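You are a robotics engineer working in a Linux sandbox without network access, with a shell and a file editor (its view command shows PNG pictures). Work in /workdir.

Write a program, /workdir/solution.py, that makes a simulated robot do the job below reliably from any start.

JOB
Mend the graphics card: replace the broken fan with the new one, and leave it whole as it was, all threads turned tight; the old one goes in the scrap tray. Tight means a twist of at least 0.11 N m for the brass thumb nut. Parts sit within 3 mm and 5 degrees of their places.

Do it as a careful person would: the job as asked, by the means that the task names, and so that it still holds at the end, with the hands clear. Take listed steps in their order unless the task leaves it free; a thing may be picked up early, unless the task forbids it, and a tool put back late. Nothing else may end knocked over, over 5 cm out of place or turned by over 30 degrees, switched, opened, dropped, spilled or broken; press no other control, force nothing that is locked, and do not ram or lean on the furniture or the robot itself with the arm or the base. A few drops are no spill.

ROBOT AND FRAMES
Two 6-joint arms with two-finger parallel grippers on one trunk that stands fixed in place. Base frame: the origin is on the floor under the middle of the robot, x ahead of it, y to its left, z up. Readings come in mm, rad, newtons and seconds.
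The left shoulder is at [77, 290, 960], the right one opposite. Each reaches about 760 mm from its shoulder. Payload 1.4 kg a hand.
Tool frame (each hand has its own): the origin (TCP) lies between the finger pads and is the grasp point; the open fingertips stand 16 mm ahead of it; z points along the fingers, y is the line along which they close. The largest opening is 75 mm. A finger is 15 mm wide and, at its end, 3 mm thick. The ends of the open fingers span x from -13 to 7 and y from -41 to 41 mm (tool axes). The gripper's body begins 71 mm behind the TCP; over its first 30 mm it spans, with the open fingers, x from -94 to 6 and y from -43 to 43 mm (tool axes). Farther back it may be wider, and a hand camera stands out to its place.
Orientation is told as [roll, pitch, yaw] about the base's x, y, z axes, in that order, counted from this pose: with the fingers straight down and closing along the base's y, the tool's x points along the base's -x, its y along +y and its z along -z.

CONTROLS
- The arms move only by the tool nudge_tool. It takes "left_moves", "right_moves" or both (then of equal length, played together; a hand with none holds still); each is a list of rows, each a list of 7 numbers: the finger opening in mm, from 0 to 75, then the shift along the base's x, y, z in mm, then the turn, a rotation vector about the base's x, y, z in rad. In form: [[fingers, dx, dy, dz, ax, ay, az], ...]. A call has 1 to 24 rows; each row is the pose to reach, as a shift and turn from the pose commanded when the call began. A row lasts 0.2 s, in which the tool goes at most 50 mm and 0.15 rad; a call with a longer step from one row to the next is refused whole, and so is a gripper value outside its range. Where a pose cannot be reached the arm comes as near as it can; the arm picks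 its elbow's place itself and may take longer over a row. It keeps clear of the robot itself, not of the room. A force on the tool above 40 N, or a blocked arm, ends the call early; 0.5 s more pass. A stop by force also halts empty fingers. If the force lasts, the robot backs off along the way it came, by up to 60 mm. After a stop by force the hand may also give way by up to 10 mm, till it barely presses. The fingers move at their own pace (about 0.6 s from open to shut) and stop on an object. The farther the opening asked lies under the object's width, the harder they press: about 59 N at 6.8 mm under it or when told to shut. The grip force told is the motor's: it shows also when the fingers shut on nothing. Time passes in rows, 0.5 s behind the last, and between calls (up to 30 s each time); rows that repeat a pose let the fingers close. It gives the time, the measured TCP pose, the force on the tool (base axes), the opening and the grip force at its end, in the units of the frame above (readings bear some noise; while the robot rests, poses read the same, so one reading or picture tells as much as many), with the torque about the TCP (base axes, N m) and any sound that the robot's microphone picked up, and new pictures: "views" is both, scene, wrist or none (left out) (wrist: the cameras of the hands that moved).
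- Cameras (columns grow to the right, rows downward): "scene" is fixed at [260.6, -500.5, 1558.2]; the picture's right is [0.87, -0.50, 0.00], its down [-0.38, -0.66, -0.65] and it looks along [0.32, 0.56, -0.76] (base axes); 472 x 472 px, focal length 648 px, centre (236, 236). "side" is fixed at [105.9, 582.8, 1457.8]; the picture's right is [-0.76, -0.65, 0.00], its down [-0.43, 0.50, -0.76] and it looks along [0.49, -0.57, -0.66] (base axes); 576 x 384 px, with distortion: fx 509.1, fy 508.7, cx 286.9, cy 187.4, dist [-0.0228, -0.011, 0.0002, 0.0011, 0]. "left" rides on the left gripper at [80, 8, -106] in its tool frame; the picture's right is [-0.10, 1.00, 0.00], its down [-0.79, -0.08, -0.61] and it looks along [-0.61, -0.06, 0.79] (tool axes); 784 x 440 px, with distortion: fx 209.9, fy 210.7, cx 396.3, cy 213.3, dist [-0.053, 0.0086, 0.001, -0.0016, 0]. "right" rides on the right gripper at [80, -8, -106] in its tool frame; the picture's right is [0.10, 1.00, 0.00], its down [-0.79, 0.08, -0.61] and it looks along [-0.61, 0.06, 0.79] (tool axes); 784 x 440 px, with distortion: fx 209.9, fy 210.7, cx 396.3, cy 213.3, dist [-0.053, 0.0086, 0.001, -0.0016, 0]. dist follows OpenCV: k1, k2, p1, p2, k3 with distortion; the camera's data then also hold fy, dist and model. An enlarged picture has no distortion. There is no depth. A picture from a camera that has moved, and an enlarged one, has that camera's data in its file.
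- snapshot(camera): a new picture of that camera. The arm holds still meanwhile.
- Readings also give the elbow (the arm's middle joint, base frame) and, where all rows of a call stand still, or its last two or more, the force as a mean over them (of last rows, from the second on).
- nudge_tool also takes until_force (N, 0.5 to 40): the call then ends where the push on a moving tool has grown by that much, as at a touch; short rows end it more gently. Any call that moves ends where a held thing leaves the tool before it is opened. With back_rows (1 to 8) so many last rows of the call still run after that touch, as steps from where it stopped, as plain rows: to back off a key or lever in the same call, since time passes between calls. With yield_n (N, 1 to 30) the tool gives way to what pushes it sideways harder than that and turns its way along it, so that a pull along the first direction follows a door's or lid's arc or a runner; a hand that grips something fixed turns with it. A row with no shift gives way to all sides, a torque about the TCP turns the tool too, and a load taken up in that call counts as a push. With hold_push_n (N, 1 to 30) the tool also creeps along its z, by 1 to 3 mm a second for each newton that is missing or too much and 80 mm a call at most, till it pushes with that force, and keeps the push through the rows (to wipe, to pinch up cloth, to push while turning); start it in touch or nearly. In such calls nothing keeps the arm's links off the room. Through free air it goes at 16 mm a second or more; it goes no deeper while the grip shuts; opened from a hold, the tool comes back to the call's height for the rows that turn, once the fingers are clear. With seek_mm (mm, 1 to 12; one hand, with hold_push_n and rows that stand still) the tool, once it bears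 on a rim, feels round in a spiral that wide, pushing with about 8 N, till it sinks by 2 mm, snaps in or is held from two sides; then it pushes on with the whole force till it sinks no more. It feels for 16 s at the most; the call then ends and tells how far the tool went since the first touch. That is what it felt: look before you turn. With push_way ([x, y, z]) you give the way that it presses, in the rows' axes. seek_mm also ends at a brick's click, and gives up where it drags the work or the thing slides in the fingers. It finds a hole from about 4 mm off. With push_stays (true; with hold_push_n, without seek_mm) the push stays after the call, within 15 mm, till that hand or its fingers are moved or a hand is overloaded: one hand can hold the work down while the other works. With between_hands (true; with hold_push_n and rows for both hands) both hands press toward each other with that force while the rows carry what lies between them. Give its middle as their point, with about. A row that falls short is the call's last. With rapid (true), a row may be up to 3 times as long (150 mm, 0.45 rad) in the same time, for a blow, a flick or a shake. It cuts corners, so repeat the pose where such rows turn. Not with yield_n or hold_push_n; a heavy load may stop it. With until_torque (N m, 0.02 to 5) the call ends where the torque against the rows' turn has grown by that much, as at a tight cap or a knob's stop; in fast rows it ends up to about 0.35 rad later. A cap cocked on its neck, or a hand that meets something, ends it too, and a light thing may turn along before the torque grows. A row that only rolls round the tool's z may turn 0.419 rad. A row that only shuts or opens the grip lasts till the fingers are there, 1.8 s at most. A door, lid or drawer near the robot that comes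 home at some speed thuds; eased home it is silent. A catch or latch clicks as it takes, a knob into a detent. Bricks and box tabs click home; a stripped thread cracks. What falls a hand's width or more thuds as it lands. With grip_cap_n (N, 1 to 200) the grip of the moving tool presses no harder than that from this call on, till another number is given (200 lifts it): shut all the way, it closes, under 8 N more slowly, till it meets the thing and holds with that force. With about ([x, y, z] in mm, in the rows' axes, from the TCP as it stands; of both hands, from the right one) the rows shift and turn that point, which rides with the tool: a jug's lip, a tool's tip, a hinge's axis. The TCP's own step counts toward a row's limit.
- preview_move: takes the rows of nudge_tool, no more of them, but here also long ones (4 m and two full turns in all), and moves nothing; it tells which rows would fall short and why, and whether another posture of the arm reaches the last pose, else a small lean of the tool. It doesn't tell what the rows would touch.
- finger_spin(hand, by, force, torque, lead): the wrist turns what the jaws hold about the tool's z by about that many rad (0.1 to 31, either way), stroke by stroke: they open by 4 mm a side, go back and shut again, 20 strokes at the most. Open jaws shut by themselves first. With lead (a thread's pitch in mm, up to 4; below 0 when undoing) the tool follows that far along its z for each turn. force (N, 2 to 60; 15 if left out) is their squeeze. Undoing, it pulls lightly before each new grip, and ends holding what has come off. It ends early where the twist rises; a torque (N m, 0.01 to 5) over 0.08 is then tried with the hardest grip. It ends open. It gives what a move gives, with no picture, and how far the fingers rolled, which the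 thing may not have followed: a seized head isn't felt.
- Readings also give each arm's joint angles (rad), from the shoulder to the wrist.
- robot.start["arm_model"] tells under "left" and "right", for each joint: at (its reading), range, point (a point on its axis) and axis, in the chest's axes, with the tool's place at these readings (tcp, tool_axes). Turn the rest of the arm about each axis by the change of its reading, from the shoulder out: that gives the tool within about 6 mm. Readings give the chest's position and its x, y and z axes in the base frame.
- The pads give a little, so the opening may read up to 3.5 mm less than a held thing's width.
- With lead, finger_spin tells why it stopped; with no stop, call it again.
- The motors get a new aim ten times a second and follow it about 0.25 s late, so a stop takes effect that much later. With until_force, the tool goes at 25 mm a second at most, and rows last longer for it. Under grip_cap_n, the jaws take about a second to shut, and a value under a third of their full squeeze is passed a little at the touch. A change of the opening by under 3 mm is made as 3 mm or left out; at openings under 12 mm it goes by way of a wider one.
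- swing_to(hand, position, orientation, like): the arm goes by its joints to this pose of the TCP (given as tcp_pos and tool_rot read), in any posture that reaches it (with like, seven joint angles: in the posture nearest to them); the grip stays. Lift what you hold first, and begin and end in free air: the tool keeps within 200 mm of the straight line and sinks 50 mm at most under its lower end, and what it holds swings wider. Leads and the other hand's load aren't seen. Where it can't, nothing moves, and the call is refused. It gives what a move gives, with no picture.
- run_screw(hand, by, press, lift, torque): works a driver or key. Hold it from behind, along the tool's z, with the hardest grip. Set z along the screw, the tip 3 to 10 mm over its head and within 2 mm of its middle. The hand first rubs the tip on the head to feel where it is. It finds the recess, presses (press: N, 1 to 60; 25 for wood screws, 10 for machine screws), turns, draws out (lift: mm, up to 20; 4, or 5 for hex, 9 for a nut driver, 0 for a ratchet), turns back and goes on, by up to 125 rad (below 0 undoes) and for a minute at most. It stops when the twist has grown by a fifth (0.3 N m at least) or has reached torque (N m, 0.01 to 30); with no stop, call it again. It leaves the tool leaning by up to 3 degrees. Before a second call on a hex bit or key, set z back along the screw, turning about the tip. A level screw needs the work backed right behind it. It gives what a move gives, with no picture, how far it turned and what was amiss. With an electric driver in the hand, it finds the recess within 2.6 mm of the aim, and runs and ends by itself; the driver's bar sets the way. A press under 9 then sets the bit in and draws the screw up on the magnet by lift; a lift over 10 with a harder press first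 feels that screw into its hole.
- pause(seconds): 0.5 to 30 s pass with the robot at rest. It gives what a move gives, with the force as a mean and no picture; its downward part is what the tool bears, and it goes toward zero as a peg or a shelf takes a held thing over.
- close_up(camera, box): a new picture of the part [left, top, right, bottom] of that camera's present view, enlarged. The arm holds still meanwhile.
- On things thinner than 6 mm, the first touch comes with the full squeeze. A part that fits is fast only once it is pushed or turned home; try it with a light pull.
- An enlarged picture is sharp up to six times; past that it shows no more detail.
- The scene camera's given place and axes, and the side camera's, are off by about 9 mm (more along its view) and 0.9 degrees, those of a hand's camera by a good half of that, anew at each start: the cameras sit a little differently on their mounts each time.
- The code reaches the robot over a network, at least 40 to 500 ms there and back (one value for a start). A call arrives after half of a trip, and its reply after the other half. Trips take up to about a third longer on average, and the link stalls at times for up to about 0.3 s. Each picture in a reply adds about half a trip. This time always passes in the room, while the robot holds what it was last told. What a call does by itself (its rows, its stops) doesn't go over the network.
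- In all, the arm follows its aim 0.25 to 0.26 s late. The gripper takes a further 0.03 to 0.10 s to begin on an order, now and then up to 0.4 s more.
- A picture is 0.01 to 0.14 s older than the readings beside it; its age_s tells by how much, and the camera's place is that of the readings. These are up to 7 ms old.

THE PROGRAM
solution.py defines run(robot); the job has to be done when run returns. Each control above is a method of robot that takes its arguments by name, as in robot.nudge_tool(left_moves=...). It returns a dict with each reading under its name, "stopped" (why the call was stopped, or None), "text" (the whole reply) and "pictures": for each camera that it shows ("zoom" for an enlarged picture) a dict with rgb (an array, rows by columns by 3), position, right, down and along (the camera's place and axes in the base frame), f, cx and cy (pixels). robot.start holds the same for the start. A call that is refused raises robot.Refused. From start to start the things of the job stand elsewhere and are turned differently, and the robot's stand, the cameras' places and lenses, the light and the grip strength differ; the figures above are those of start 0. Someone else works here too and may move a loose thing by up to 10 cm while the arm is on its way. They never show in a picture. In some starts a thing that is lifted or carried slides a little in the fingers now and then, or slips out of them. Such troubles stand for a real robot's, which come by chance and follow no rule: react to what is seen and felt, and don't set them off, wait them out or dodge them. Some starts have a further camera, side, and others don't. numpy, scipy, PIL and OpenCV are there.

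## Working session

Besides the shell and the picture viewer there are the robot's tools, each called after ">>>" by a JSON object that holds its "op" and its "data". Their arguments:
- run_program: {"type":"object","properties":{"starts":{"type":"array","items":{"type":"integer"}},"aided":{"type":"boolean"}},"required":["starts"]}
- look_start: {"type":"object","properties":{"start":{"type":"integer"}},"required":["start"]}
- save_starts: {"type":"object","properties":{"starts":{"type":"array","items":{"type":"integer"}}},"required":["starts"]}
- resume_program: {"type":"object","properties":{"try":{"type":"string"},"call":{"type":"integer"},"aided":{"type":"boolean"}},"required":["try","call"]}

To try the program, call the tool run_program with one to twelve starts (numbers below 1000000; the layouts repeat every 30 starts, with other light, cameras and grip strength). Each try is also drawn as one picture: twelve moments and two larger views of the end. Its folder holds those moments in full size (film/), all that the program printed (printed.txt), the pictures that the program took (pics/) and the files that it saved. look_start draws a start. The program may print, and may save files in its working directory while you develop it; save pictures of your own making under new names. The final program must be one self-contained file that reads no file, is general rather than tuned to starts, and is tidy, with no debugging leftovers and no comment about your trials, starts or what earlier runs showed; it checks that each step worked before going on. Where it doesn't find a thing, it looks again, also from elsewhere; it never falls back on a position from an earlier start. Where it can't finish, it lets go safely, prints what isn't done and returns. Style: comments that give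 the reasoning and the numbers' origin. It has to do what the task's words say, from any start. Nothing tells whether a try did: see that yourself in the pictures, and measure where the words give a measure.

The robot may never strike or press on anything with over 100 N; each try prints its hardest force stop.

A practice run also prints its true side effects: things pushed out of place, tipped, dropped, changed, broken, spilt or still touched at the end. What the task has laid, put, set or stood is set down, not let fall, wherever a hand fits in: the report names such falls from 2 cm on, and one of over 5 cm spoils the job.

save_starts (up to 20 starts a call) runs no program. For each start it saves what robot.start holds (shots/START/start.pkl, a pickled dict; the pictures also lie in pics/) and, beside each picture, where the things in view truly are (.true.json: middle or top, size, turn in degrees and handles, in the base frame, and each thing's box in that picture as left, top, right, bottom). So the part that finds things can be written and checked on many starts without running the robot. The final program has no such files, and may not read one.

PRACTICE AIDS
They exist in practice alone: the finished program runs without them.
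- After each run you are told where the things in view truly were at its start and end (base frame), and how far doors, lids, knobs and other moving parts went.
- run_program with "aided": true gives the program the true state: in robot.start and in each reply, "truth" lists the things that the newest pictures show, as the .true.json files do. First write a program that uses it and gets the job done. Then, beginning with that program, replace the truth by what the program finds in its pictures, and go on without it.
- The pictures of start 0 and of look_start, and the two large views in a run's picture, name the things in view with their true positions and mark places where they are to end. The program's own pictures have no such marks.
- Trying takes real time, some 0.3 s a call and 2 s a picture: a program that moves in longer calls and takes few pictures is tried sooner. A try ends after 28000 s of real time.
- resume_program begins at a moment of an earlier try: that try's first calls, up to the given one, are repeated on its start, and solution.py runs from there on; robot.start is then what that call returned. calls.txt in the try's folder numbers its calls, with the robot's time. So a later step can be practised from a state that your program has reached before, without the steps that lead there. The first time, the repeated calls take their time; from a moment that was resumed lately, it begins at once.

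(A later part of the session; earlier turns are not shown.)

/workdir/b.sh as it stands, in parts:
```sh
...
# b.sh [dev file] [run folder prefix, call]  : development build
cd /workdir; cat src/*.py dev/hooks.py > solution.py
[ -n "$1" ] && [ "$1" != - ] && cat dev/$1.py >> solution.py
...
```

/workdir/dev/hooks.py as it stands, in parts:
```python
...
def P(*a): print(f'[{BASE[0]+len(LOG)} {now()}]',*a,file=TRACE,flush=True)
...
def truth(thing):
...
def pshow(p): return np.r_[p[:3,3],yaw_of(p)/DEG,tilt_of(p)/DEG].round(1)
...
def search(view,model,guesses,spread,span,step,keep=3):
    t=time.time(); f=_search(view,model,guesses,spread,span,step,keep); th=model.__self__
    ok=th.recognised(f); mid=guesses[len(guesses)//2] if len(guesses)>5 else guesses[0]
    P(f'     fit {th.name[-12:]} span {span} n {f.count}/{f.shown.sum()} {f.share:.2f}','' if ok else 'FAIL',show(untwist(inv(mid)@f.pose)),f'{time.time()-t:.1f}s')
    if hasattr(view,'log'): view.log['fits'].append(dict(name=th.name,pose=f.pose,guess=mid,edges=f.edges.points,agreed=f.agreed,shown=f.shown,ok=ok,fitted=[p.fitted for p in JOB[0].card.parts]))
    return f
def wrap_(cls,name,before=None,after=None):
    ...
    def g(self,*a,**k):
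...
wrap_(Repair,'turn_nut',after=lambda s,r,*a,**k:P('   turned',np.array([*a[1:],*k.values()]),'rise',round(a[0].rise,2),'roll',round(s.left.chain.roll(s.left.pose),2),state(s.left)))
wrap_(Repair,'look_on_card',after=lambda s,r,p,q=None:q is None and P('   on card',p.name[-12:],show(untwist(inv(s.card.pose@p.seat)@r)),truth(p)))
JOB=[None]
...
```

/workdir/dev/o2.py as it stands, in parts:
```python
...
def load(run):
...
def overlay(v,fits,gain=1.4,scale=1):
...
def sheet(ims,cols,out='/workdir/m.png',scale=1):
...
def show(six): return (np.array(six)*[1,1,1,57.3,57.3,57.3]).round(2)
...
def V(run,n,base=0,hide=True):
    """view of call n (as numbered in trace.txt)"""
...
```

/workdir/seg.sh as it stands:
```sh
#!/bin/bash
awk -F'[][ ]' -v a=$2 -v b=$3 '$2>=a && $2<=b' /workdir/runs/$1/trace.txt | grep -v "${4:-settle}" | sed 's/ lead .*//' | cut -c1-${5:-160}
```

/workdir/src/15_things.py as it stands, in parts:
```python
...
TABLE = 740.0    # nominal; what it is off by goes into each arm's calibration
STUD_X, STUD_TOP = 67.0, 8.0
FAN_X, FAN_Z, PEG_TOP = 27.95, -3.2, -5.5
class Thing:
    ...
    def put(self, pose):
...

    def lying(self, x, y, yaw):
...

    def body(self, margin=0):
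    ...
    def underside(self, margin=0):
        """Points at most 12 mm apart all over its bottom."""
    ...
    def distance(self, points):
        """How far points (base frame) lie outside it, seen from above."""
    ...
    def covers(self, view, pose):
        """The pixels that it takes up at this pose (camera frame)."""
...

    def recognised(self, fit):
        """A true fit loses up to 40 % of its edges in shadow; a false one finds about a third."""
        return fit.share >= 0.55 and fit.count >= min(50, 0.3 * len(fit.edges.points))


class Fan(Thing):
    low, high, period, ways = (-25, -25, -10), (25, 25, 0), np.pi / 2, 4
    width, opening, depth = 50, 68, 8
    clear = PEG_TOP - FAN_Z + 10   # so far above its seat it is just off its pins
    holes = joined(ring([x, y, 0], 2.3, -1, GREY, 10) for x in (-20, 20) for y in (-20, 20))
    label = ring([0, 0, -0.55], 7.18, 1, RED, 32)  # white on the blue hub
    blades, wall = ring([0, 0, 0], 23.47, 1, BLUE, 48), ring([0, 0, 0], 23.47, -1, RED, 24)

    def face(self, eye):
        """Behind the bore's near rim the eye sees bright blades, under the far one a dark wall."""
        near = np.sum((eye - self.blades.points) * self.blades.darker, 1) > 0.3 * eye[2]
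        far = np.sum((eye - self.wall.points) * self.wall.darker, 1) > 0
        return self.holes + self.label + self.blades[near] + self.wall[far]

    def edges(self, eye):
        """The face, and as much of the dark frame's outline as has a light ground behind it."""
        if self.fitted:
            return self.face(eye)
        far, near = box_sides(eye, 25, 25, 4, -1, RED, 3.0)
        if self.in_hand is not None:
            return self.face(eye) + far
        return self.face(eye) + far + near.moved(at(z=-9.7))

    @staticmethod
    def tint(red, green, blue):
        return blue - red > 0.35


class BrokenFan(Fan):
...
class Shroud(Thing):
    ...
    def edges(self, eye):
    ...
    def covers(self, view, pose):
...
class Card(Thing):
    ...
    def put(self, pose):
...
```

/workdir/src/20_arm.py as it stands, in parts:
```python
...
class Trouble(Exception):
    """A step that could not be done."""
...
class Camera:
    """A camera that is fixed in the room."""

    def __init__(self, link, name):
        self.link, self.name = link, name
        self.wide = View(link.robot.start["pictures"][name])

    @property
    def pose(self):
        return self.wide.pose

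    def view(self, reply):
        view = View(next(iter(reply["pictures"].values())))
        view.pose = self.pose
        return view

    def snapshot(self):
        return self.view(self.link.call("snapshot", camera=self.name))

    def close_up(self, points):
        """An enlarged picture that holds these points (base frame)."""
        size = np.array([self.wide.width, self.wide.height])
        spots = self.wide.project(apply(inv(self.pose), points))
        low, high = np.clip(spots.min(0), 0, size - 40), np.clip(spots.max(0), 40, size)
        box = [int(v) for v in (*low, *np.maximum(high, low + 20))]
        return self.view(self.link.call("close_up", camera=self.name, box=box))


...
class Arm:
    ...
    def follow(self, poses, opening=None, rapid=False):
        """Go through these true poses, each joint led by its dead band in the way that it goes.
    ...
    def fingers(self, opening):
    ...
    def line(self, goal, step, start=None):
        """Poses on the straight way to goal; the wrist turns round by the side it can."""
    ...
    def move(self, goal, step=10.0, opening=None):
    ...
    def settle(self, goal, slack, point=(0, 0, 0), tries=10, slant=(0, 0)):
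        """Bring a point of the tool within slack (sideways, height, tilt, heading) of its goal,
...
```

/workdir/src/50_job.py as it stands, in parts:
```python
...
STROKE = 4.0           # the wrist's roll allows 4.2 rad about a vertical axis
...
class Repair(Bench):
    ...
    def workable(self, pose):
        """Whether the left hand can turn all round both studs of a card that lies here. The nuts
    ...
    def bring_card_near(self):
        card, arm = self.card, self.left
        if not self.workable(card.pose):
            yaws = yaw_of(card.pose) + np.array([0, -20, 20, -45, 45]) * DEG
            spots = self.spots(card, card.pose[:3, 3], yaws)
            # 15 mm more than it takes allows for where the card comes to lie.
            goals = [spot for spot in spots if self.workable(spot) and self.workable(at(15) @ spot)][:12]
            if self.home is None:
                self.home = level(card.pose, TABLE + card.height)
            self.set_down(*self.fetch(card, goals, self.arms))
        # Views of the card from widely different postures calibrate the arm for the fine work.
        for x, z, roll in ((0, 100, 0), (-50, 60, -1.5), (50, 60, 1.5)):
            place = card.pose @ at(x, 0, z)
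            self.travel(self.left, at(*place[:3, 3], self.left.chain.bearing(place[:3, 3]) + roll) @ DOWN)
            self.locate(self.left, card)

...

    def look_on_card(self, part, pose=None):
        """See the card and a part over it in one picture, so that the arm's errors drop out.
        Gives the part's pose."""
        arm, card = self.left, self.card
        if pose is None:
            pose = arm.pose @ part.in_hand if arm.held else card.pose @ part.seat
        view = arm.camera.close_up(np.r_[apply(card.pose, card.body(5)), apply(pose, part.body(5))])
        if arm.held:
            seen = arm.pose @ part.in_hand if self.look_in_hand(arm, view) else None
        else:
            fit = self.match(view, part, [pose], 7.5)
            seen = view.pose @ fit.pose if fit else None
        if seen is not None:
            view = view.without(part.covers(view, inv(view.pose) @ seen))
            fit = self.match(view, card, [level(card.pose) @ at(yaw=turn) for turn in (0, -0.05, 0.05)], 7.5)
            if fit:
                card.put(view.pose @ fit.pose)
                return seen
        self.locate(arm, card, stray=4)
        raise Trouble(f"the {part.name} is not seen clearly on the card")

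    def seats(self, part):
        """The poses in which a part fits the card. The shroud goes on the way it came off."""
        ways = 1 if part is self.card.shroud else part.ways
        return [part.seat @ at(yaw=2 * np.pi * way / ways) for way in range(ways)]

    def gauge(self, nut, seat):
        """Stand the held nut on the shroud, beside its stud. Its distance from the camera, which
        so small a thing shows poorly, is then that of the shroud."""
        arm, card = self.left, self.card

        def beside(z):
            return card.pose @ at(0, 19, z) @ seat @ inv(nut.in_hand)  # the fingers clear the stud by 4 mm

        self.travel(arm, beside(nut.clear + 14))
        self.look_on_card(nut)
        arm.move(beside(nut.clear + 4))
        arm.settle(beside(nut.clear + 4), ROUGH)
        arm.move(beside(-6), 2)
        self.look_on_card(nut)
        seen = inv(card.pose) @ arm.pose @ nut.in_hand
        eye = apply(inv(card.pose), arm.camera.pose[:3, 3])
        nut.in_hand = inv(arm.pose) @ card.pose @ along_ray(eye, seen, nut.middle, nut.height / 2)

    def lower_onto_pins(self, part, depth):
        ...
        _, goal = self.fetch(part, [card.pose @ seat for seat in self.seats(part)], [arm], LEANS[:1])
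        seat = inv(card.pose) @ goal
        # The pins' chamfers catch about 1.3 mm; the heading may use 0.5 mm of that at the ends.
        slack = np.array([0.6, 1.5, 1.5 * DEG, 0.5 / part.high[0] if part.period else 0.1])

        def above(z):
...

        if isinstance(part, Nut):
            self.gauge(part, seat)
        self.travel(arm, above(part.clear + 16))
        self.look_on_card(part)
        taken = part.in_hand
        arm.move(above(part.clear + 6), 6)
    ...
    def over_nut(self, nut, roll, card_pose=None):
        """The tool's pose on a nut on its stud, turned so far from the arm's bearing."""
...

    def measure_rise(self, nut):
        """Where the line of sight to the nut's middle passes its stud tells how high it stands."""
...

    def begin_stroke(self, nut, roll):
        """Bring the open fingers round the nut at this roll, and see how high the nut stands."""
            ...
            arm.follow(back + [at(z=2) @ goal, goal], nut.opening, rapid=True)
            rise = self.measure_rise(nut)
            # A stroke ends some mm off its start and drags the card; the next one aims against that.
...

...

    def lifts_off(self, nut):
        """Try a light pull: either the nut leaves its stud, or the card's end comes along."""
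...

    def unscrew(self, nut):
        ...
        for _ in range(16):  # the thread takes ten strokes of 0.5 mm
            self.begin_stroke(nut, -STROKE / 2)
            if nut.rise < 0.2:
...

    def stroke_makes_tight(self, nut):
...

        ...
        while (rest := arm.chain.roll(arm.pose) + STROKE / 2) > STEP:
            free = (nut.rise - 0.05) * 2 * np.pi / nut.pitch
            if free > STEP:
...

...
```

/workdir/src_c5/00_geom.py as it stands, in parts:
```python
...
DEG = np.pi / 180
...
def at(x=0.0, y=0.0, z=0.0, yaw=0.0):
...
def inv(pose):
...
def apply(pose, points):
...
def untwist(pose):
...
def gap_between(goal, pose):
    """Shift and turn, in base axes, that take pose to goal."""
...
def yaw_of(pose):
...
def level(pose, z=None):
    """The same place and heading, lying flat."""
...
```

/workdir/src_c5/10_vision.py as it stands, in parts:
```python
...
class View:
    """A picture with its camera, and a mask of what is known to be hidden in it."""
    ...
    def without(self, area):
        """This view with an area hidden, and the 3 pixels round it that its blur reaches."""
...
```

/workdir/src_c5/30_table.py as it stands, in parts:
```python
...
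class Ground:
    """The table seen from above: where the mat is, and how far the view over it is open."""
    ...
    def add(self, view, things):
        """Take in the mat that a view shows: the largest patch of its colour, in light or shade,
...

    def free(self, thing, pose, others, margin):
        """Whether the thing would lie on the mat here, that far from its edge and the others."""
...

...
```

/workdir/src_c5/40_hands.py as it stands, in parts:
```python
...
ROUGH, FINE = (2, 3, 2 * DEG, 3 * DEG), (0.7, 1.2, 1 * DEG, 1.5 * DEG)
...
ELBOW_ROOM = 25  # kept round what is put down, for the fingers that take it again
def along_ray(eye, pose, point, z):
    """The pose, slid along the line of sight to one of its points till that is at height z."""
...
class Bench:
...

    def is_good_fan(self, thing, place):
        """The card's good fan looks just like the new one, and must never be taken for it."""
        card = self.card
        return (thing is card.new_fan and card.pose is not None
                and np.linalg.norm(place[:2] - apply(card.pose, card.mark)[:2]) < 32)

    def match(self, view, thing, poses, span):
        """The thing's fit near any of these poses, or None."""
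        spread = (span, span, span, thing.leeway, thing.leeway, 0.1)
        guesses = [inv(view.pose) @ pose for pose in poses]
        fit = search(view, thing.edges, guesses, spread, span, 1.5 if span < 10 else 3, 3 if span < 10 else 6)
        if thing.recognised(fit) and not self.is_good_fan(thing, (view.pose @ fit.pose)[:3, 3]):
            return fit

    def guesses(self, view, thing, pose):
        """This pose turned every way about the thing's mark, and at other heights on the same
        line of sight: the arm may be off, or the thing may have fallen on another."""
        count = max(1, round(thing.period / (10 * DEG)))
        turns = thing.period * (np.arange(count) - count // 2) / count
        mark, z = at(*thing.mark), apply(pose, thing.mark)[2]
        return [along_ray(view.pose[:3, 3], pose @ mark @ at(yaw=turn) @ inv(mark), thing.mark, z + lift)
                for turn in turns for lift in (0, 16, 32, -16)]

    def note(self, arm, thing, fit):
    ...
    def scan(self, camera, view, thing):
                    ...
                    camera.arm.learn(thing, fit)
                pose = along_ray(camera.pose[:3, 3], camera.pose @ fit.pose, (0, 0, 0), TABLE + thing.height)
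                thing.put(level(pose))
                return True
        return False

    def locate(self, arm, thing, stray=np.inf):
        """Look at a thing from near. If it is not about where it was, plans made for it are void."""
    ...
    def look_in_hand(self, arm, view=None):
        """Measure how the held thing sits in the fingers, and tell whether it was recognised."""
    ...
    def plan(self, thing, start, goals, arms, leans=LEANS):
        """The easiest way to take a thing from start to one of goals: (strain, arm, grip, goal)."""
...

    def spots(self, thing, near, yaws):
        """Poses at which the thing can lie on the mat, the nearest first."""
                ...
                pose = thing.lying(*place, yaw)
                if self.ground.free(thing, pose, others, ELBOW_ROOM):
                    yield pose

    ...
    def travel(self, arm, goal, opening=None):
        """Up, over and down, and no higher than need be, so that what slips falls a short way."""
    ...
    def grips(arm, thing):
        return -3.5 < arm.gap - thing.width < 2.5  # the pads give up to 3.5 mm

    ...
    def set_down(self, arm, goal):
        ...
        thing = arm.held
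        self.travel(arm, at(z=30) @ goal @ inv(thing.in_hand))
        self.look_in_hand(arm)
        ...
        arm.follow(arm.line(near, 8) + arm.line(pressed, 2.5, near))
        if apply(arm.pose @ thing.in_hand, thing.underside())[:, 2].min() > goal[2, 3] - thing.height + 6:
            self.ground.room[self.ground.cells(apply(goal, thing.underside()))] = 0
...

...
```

```bash
cd /workdir; python3 - <<'P'
exec(open('dev/o2.py').read())
import re
O=open('overview.txt').read().split('--- ')[1:]
for n in range(30):
    st=pickle.load(open(f'shots/{n}/start.pkl','rb')); g=Ground(); g.add(View(st['pictures']['scene']),[])
    xs=[g.GRID[:,k,0][g.mat[:,k]>0] for k in (200,230,260,290)]
    def f(k):
        m=re.search(k+r' \[(\S+)\.0, (\S+)\.0, .*?\] \[.*?\] (\S+)\.0',O[n]); return m and ','.join(m.groups())
    print(n,int(np.median([x.min() for x in xs if len(x)])),'card',f('fan shroud'),'fan',f('new fan'),'tray',f('scrap tray'))
P
```

```text
0 337 card 453,80,-44 fan 358,-89,-90 tray 570,-150,-90
1 425 card 317,304,-112 fan 471,153,18 tray 278,51,89
2 503 card 469,115,-96 fan 621,-97,156 tray 440,-205,-64
3 288 card 415,91,-112 fan 490,-119,-160 tray 630,-22,-41
4 370 card 474,125,-45 fan 634,106,177 tray 438,-153,23
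5 432 card 552,142,-131 fan 525,-223,167 tray 670,-150,-90
6 307 card 444,162,-130 fan 596,174,-16 tray 558,-62,-63
7 216 card 502,108,-70 fan 327,146,122 tray 374,-131,13
8 315 card 431,259,-148 fan 385,103,176 tray 564,50,168
9 202 card 462,34,-105 fan 300,151,-157 tray 651,-56,-45
10 325 card 550,96,-67 fan 365,-101,7 tray 570,-150,-90
11 670 card 527,257,-155 fan 543,55,121 tray 423,-82,-67
12 325 card 410,188,-134 fan 492,0,-54 tray 570,-150,-90
13 255 card 561,220,-51 fan 328,-154,42 tray 434,-5,81
14 260 card 389,251,-75 fan 506,125,113 tray 375,-44,5
15 283 card 420,111,-54 fan 370,-178,-123 tray 520,-100,-90
16 303 card 442,118,-20 fan 458,-147,-112 tray 570,-150,-90
17 257 card 511,337,-103 fan 333,108,-134 tray 379,-10,-166
18 210 card 437,182,-137 fan 282,-59,-46 tray 435,-33,-7
19 317 card 467,205,-24 fan 460,-57,166 tray 570,-150,-90
20 255 card 555,89,-104 fan 437,-32,88 tray 520,-250,-90
21 325 card 531,103,-69 fan 344,-178,177 tray 515,-129,137
22 262 card 382,158,-59 fan 414,9,32 tray 539,108,-2
23 315 card 539,72,-100 fan 353,-50,51 tray 448,-257,-38
24 326 card 445,212,-76 fan 591,133,42 tray 570,-150,-90
25 215 card 461,261,-55 fan 353,-112,-54 tray 486,42,53
26 288 card 439,183,-119 fan 369,-81,54 tray 520,-50,-90
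27 440 card 493,52,-91 fan 596,34,45 tray None
28 322 card 514,158,-140 fan 377,-81,88 tray 517,-102,-59
29 272 card 551,98,-29 fan 328,-182,45 tray 471,-121,-133
```

```bash
cd /workdir; python3 - <<'P'
exec(open('dev/o2.py').read())
ims=[]; fan=BrokenFan('b'); fan.fitted=True
card=at(440.4,140.6,772,-90.9*DEG); 
for n in (196,201,207,214,224,240):
    v=V('021_start7',n); g=inv(v.pose)@card@at(FAN_X,0,FAN_Z)
    f=search(v,fan.edges,[g],(7.5,7.5,7.5,.07,.07,.1),7.5,1.5)
    k=np.r_[0,40,len(f.agreed)]
    print(n,f.count,f.shown.sum(),round(f.share,2),show(untwist(inv(g)@f.pose)),f.agreed[:40].sum())
    ims.append(overlay(v,[f],1.5,420/v.height))
sheet(ims,3)
P
```

```text
196 64 83 0.77 [-3.7  -6.92  1.76  0.31 -0.16  0.36] 39
201 79 85 0.93 [-7.48 -3.26 -0.54  0.36  0.16  0.68] 40
207 0 0 0.0 [-7.5 -7.5  0.   0.   0.   0. ] 0
214 73 83 0.88 [-3.76 -6.78 -0.34  0.16 -0.47  0.32] 40
224 66 83 0.8 [-3.42 -6.81  0.1  -0.34 -0.23  0.14] 30
240 72 83 0.87 [-3.21 -7.41  0.01  0.21 -0.35  0.4 ] 40
```

View /workdir/m.png

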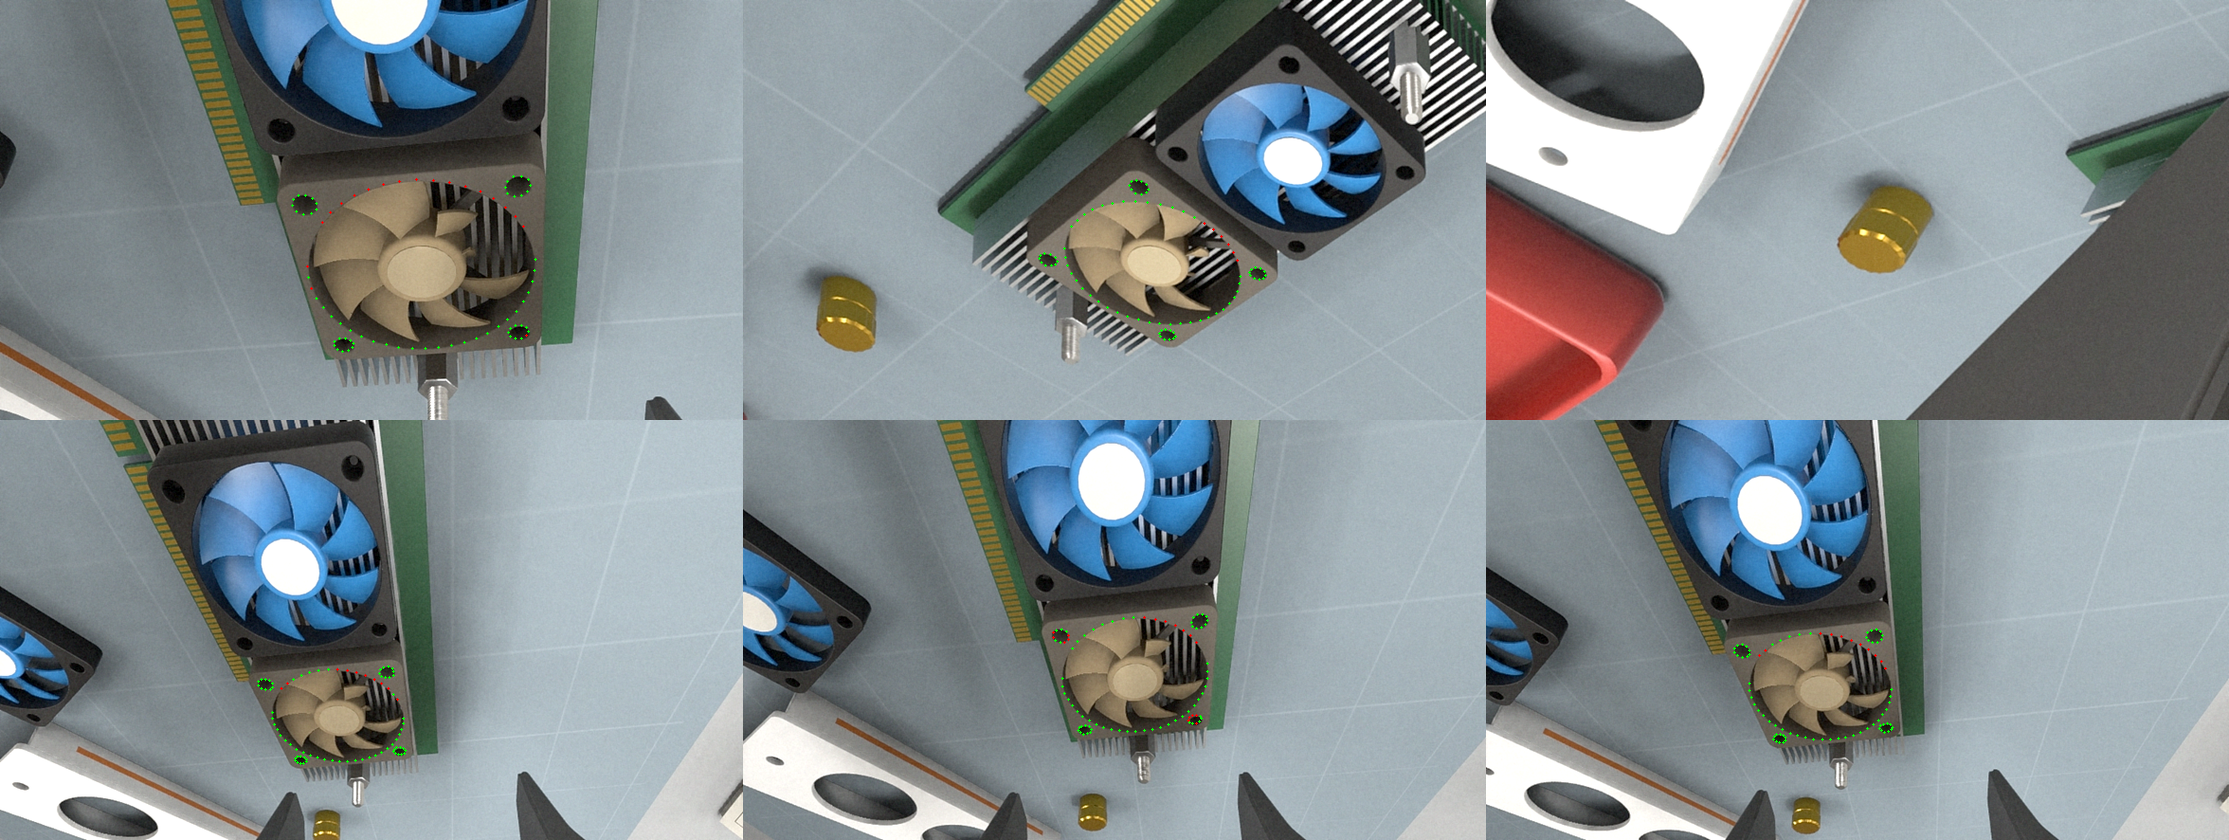

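```bash
cd /workdir; python3 - <<'P'
exec(open('dev/o2.py').read())
L=load('021_start7')
for n in range(185,200):
    k,o=L[n-1][1:]
    print(n,L[n-1][0],o.get('time_s'),o.get('left_tcp_pos'),o.get('left_contact_force'),o.get('left_finger_gap'),[(t['name'][:4],[int(x) for x in t['centre']],int(t['yaw']),t['tilt']) for t in o.get('truth') or [] if t['name'] in('blue fan','broken fan','graphics card')])
P
```

```text
185 close_up None None None None [('grap', [451, 153, 760], -90, 0), ('blue', [454, 172, 764], -90, 0), ('brok', [454, 117, 764], -90, 0)]
186 nudge_tool 480.7 [450.7, 123.6, 778.5] [-7.6, 2.3, 0.7] 68.3 [('grap', [451, 153, 760], -90, 0), ('blue', [454, 172, 764], -90, 0), ('brok', [454, 117, 764], -90, 0)]
187 nudge_tool 481.8 [452.3, 124.0, 779.5] [0.8, -0.9, -2.3] 68.3 [('grap', [451, 153, 760], -90, 0), ('blue', [454, 172, 764], -90, 0), ('brok', [454, 117, 764], -90, 0)]
188 nudge_tool 483.0 [456.2, 122.3, 780.6] [2.0, -0.8, -3.1] 68.3 [('grap', [451, 153, 760], -90, 0), ('blue', [454, 172, 764], -90, 0), ('brok', [454, 117, 764], -90, 0)]
189 nudge_tool 484.2 [454.7, 122.7, 779.7] [1.5, -0.8, -1.0] 68.3 [('grap', [451, 153, 760], -90, 0), ('blue', [454, 172, 764], -90, 0), ('brok', [454, 117, 764], -90, 0)]
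190 nudge_tool 486.4 [453.8, 122.2, 779.5] [1.1, 0.2, -1.0] 51.3 [('grap', [451, 153, 760], -90, 0), ('blue', [454, 172, 764], -90, 0), ('brok', [454, 117, 764], -90, 0)]
191 nudge_tool 489.9 [449.5, 123.5, 803.5] [0.2, -0.1, -1.6] 0.0 [('grap', [443, 157, 760], -90, 0), ('blue', [446, 176, 764], -90, 0), ('brok', [446, 120, 764], -90, 0)]
192 swing_to 491.1 [449.5, 123.4, 803.4] [0.6, -0.2, 0.0] 0.0 [('grap', [443, 157, 760], -90, 0), ('blue', [446, 176, 764], -90, 0), ('brok', [446, 120, 764], -90, 0)]
193 nudge_tool 493.0 [449.4, 123.0, 803.6] [2.2, -1.0, -0.9] 63.6 [('grap', [443, 157, 760], -90, 0), ('blue', [446, 176, 764], -90, 0), ('brok', [446, 120, 764], -90, 0)]
194 nudge_tool 496.4 [448.1, 124.2, 834.1] [0.9, -0.3, -4.2] 74.6 [('grap', [443, 157, 760], -90, 0), ('blue', [446, 176, 764], -90, 0), ('brok', [446, 120, 764], -90, 0)]
195 snapshot None None None None [('grap', [443, 157, 760], -90, 0), ('blue', [446, 176, 764], -90, 0), ('brok', [446, 120, 764], -90, 0)]
196 close_up None None None None [('grap', [443, 157, 760], -90, 0), ('blue', [446, 176, 764], -90, 0), ('brok', [446, 120, 764], -90, 0)]
197 close_up None None None None [('grap', [443, 157, 760], -90, 0), ('blue', [446, 176, 764], -90, 0), ('brok', [446, 120, 764], -90, 0)]
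198 close_up None None None None [('grap', [443, 157, 760], -90, 0), ('blue', [446, 176, 764], -90, 0), ('brok', [446, 120, 764], -90, 0)]
199 nudge_tool 504.9 [363.0, 301.8, 1011.8] [3.3, 0.1, 2.6] 74.6 [('grap', [443, 157, 760], -90, 0), ('blue', [446, 176, 764], -90, 0), ('brok', [446, 120, 764], -90, 0)]
```

```bash
cd /workdir; cat > ed.py <<'P'
A='src/20_arm.py'; J='src/50_job.py'; T='src/15_things.py'; H='src/40_hands.py'; G='src/30_table.py'; VV='src/10_vision.py'; K='dev/hooks.py'
def sub(f,a,b,cnt=1):
    s=open(f).read(); assert s.count(a)>=1,(f,a); open(f,'w').write(s.replace(a,b,cnt))
def between(f,a,b,new):
    s=open(f).read(); i=s.index(a); j=s.index(b,i) if b else len(s); open(f,'w').write(s[:i]+new+s[j:])
P
python3 - <<'P'
exec(open('ed.py').read())
between(T,'    def recognised','\n\nclass Fan','''    def recognised(self, fit, share):
        return fit.share >= share and fit.count >= min(50, 0.3 * len(fit.edges.points))
''')
sub(T,'''    width, opening, depth = 50, 68, 8
''','''    width, opening = 50, 68
''')
sub(T,'''    def face(self, eye):''','''    @property
    def depth(self):
        """How far down its sides the fingers go. They must not catch the wider heat sink."""
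        return 6 if self.fitted else 8

    def face(self, eye):''')
sub(T,'''        if self.fitted:
            return self.face(eye)
''','')
between(H,'    def is_good_fan','    def guesses','''    def is_good_fan(self, thing, place):
        """The card's good fan looks like the other two, and must never be taken for one."""
        card = self.card
        return (isinstance(thing, Fan) and card.pose is not None
                and np.linalg.norm(place[:2] - apply(card.pose, card.mark)[:2]) < 32)

    def over_another(self, thing, pose):
        return any(other.distance(pose[:3, 3]) < 5 for other in self.lying(thing))

    def match(self, view, thing, poses, span):
        """The thing's fit within span of any of these poses, or None."""
        spread = (span, span, span, thing.leeway, thing.leeway, 0.1)
        guesses = [inv(view.pose) @ pose for pose in poses]
        on_card = self.card.pose is not None and self.card.distance(poses[0][:3, 3]) < 10
        model = thing.face if isinstance(thing, Fan) and on_card and thing.in_hand is None else thing.edges
        # A true fit loses up to half of its edges in shadow. A false one finds a quarter of them
        # in a narrow search and 40 % in a wide one.
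        step, keep, share = (1.5, 3, 0.45) if span < 10 else (3, 6, 0.55)
        fit = search(view, model, guesses, spread, span, step, keep)
        if thing.recognised(fit, share) and not self.is_good_fan(thing, (view.pose @ fit.pose)[:3, 3]):
            return fit

''')
sub(H,'''                pose = along_ray(camera.pose[:3, 3], camera.pose @ fit.pose, (0, 0, 0), TABLE + thing.height)
                thing.put(level(pose))
''','''                pose = camera.pose @ fit.pose
                if pose[2, 3] < TABLE + thing.height + 8 or not self.over_another(thing, pose):
                    pose = along_ray(camera.pose[:3, 3], pose, (0, 0, 0), TABLE + thing.height)
                thing.put(level(pose))
''')
sub(H,"-3.5 < arm.gap - thing.width < 2.5","-3.5 < arm.gap - thing.width < 0.7")
between(H,'''        self.travel(arm, at(z=30) @ goal @ inv(thing.in_hand))''','''        if apply(arm.pose @ thing.in_hand, thing.underside())''','''        over = at(z=30) @ goal @ inv(thing.in_hand)
        self.travel(arm, over)
        self.look_in_hand(arm)
        # The joints are soft: the card hangs 13 mm low, and 5 mm too far presses with about 4 N.
        sag = np.clip(over[2, 3] - arm.pose[2, 3], 0, 15)
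        near, pressed = (at(z=z) @ goal @ inv(thing.in_hand) for z in (8 + sag, -5))
        arm.follow(arm.line(near, 7, over) + arm.line(pressed, 2.5, near))
''')
sub(H,'''    def spots(self, thing, near, yaws):''','''    def spots(self, thing, near, yaws, margin=ELBOW_ROOM):''')
sub(H,'others, ELBOW_ROOM):','others, margin):')
between(J,'''            yaws = yaw_of(card.pose) + np.array([0, -20''','''            if self.home is None''','''            for margin, turns in ((ELBOW_ROOM, (0, -20, 20, -45, 45)), (5, np.arange(-90, 91, 15))):
                spots = self.spots(card, card.pose[:3, 3], yaw_of(card.pose) + np.array(turns) * DEG, margin)
                # 15 mm more than it takes allows for where the card comes to lie.
                good = (spot for spot in spots if self.workable(spot) and self.workable(at(15) @ spot))
                goals = list(itertools.islice(good, 6))
                if goals and self.plan(card, card.pose, goals, self.arms)[0] < np.inf:
                    break
''')
between(J,'    def look_on_card','    def seats','''    def look_on_card(self, part):
        """See the card and a part over it in one picture, so that the arm's errors drop out.
        Gives the part's pose."""
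        arm, card = self.left, self.card
        pose = arm.pose @ part.in_hand if arm.held else card.pose @ part.seat
        view = arm.camera.close_up(np.r_[apply(card.pose, card.body(5)), apply(pose, part.body(5))])
        if arm.held:
            pose = arm.pose @ part.in_hand if self.look_in_hand(arm, view) else None
        elif not isinstance(part, Nut):  # a nut on its stud is kept track of by counting its turns
            fit = self.match(view, part, [pose], 7.5)
            pose = view.pose @ fit.pose if fit else None
        if pose is not None:
            view = view.without(part.covers(view, inv(view.pose) @ pose))
            fit = self.match(view, card, [level(card.pose) @ at(yaw=turn) for turn in (0, -0.05, 0.05)], 7.5)
            if fit:
                card.put(view.pose @ fit.pose)
                return pose
        self.locate(arm, card, stray=4)
        raise Trouble(f"the {part.name} is not seen clearly on the card")

''')
sub(J,'''    def gauge(self''','''    def outlook(self, nut, seat):
        """How well the hand's camera sees the card while it brings the nut to this seat. From
        beyond the card's end, the fingers hide most of it."""
        tool = self.card.pose @ seat @ inv(nut.in_hand)
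        inward, roll = tool[:3, 0] @ (self.card.pose - tool)[:3, 3] / STUD_X, abs(self.left.chain.roll(tool))
        return min(inward, 0.6) - 0.1 * roll if roll < STROKE / 2 - 0.1 else -np.inf

    def gauge(self''')
sub(J,'''        if isinstance(part, Nut):
            self.gauge(part, seat)
''','''        if isinstance(part, Nut):
            seat = max(self.seats(part), key=functools.partial(self.outlook, part))
            self.gauge(part, seat)
''')
between(J,'    def measure_rise','    def lifts_off','''    def take_hold(self, nut, roll):
        """Shut the fingers on a nut on its stud, at this roll."""
        arm, goal = self.left, self.over_nut(nut, roll)
        if np.linalg.norm(gap_between(goal, arm.pose)[:3]) < 15:
            # The fingertips are only 6 mm over the shroud, so they swing back 5 mm higher.
            rolls = np.linspace(arm.chain.roll(arm.pose), roll, 13)
            back = [at(z=5) @ self.over_nut(nut, r) for r in rolls]
            arm.follow(back + [at(z=2) @ goal, goal], nut.opening, rapid=True)
            self.look_on_card(nut)
            # A stroke ends some mm off its start and drags the card; the next one aims against that.
            dragged = (self.over_nut(nut, roll) - goal)[:2, 3]
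            self.counter_drag = np.clip(self.counter_drag - 0.7 * dragged, -4, 4)
        else:
            self.travel(arm, at(z=30) @ goal, nut.opening)
            self.locate(arm, self.card)
            arm.settle(at(z=30) @ self.over_nut(nut, roll), ROUGH)
            arm.move(self.over_nut(nut, roll), 5)
            self.look_on_card(nut)
        arm.settle(self.over_nut(nut, roll), (1.2, 1.5, 1.5 * DEG, 3 * DEG))
        arm.fingers(0)
        if arm.gap < nut.width / 2:
            nut.fitted, nut.missing = False, True
            raise Trouble(f"the {nut.name} is not on its stud")

    def turn_nut(self, nut, angle, press=0.0):
        """Turn about the stud with shut fingers, following the thread and aiming press mm lower."""
        arm, stud, start = self.left, self.card.pose @ nut.seat, self.left.pose
        climb = nut.pitch / (2 * np.pi)
        turns = np.linspace(0, angle, int(abs(angle) / 0.23) + 3)[1:]
        poses = [at(*(abs(turn) / STROKE * self.counter_drag)) @ stud @ at(z=turn * climb - press, yaw=turn)
                 @ inv(stud) @ start for turn in turns]
        arm.follow(poses, rapid=True)
        if not self.grips(arm, nut):
            raise Trouble(f"the fingers are not on the {nut.name}")
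        turned = arm.chain.roll(arm.pose) - arm.chain.roll(start)
        nut.rise = np.clip(nut.rise + climb * turned, 0, nut.thread + 0.4)

''')
s=open(J).read().replace('self.begin_stroke(','self.take_hold(').replace('self.measure_rise(nut)','self.look_on_card(nut)').replace('(nut.rise - 0.05)','(nut.rise - 0.12)'); open(J,'w').write(s)
import re
s=open(K).read()
s=re.sub(r"wrap_\(Repair,'measure_rise'.*\n","wrap_(Repair,'take_hold',after=lambda s,r,n,*a:P('   rise pred',round(n.rise,2),'stud',(s.card.pose@n.seat)[:2,3].round(1),'yaw',pshow(s.card.pose)[3:],'cd',s.counter_drag.round(1),truth(n)))\n",s)
s=s.replace("after=lambda s,r,p,q=None:q is None and P(","after=lambda s,r,p:(s.left.held or not isinstance(p,Nut)) and P(").replace("ok=th.recognised(f);","ok=th.recognised(f,.45 if span<10 else .55);")
open(K,'w').write(s)
P
./b.sh -; ./seg.sh 021_start5 96 104; ./seg.sh 021_start3 104 112
```

```text
 1813 11055 90124 solution.py
[96 205.3]   lifts_off True
[96 205.3]   set_down left thumb nut at the card's end [ 490.   235.   756.  -176.9    0. ]
[97 210.1]    travelled left [491. 235. 793.] miss [ 0.8  1.3 -1.2  0.3 -0.   0.1]
[98 210.1]      fit e card's end span 4.5 n 39/46 0.85  [0.2 0.3 0.9 0.  0.  0.1] 0.0s
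[99 213.1]   let_go [ 491.3  234.8  755.7 -177.1    0.3] F [1.4, 0.1, 5.1] T [0.03, 0.0, 0.06] gap 14.6
[101 216.6] CHECKPOINT take off the thumb nut by the bracket
[103 223.0]    travelled left [477. 430. 825.] miss [ 0.1 -2.3 -1.5 -0.4  0.1 -0.1]
[104 223.0]      fit card span 7.5 n 252/255 0.99  [-0.4 -0.7 -0.9 -0.2  0.3  0.1] 0.1s
[104 223.0]    saw card [479.6 363.2 771.9 -87.1   0.7] learnt truth@104 [475, 360, 763, -87, 0]
[104 273.0]    turned [4.] rise 2.04 roll 2.0 F [6.0, 0.2, -1.8] T [-0.07, -0.18, -0.06] gap 14.2
[106 278.2]      fit  the bracket span 7.5 n 67/74 0.91  [-0.5 -0.4  0.9  0.  -0.   0.4] 0.0s
[106 278.2]      fit card span 7.5 n 145/147 0.99  [ 0.2  0.1  0.1 -1.3 -0.3 -0. ] 0.1s
[106 278.2]    rise 2.63 pred 2.04 stud [441.7 149.4] yaw [-113.5    1.3] cd [-0.3 -0.4] truth@106 [438, 152, 782, 75, 0] [307, 87, 748, -166, 0]
[109 286.8]    turned [3.99] rise 2.54 roll 2.0 F [5.8, -0.2, -1.4] T [-0.06, -0.18, -0.03] gap 14.6
[111 291.9]      fit  the bracket span 7.5 n 65/74 0.88  [-1.1 -0.2  0.8 -0.   0.   1.2] 0.0s
[111 291.9]      fit card span 7.5 n 146/148 0.99  [-0.5  0.4  0.  -1.2 -0.2  0. ] 0.1s
[111 291.9]    rise 2.83 pred 2.54 stud [442.2 149.7] yaw [-113.5    1.2] cd [-0.3 -0.3] truth@111 [439, 152, 783, -70, 0] [307, 87, 748, -166, 0]
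[112 298.4]    turned [4.] rise 3.05 roll 2.0 F [5.8, 1.3, -1.3] T [-0.15, -0.16, -0.08] gap 14.2
```

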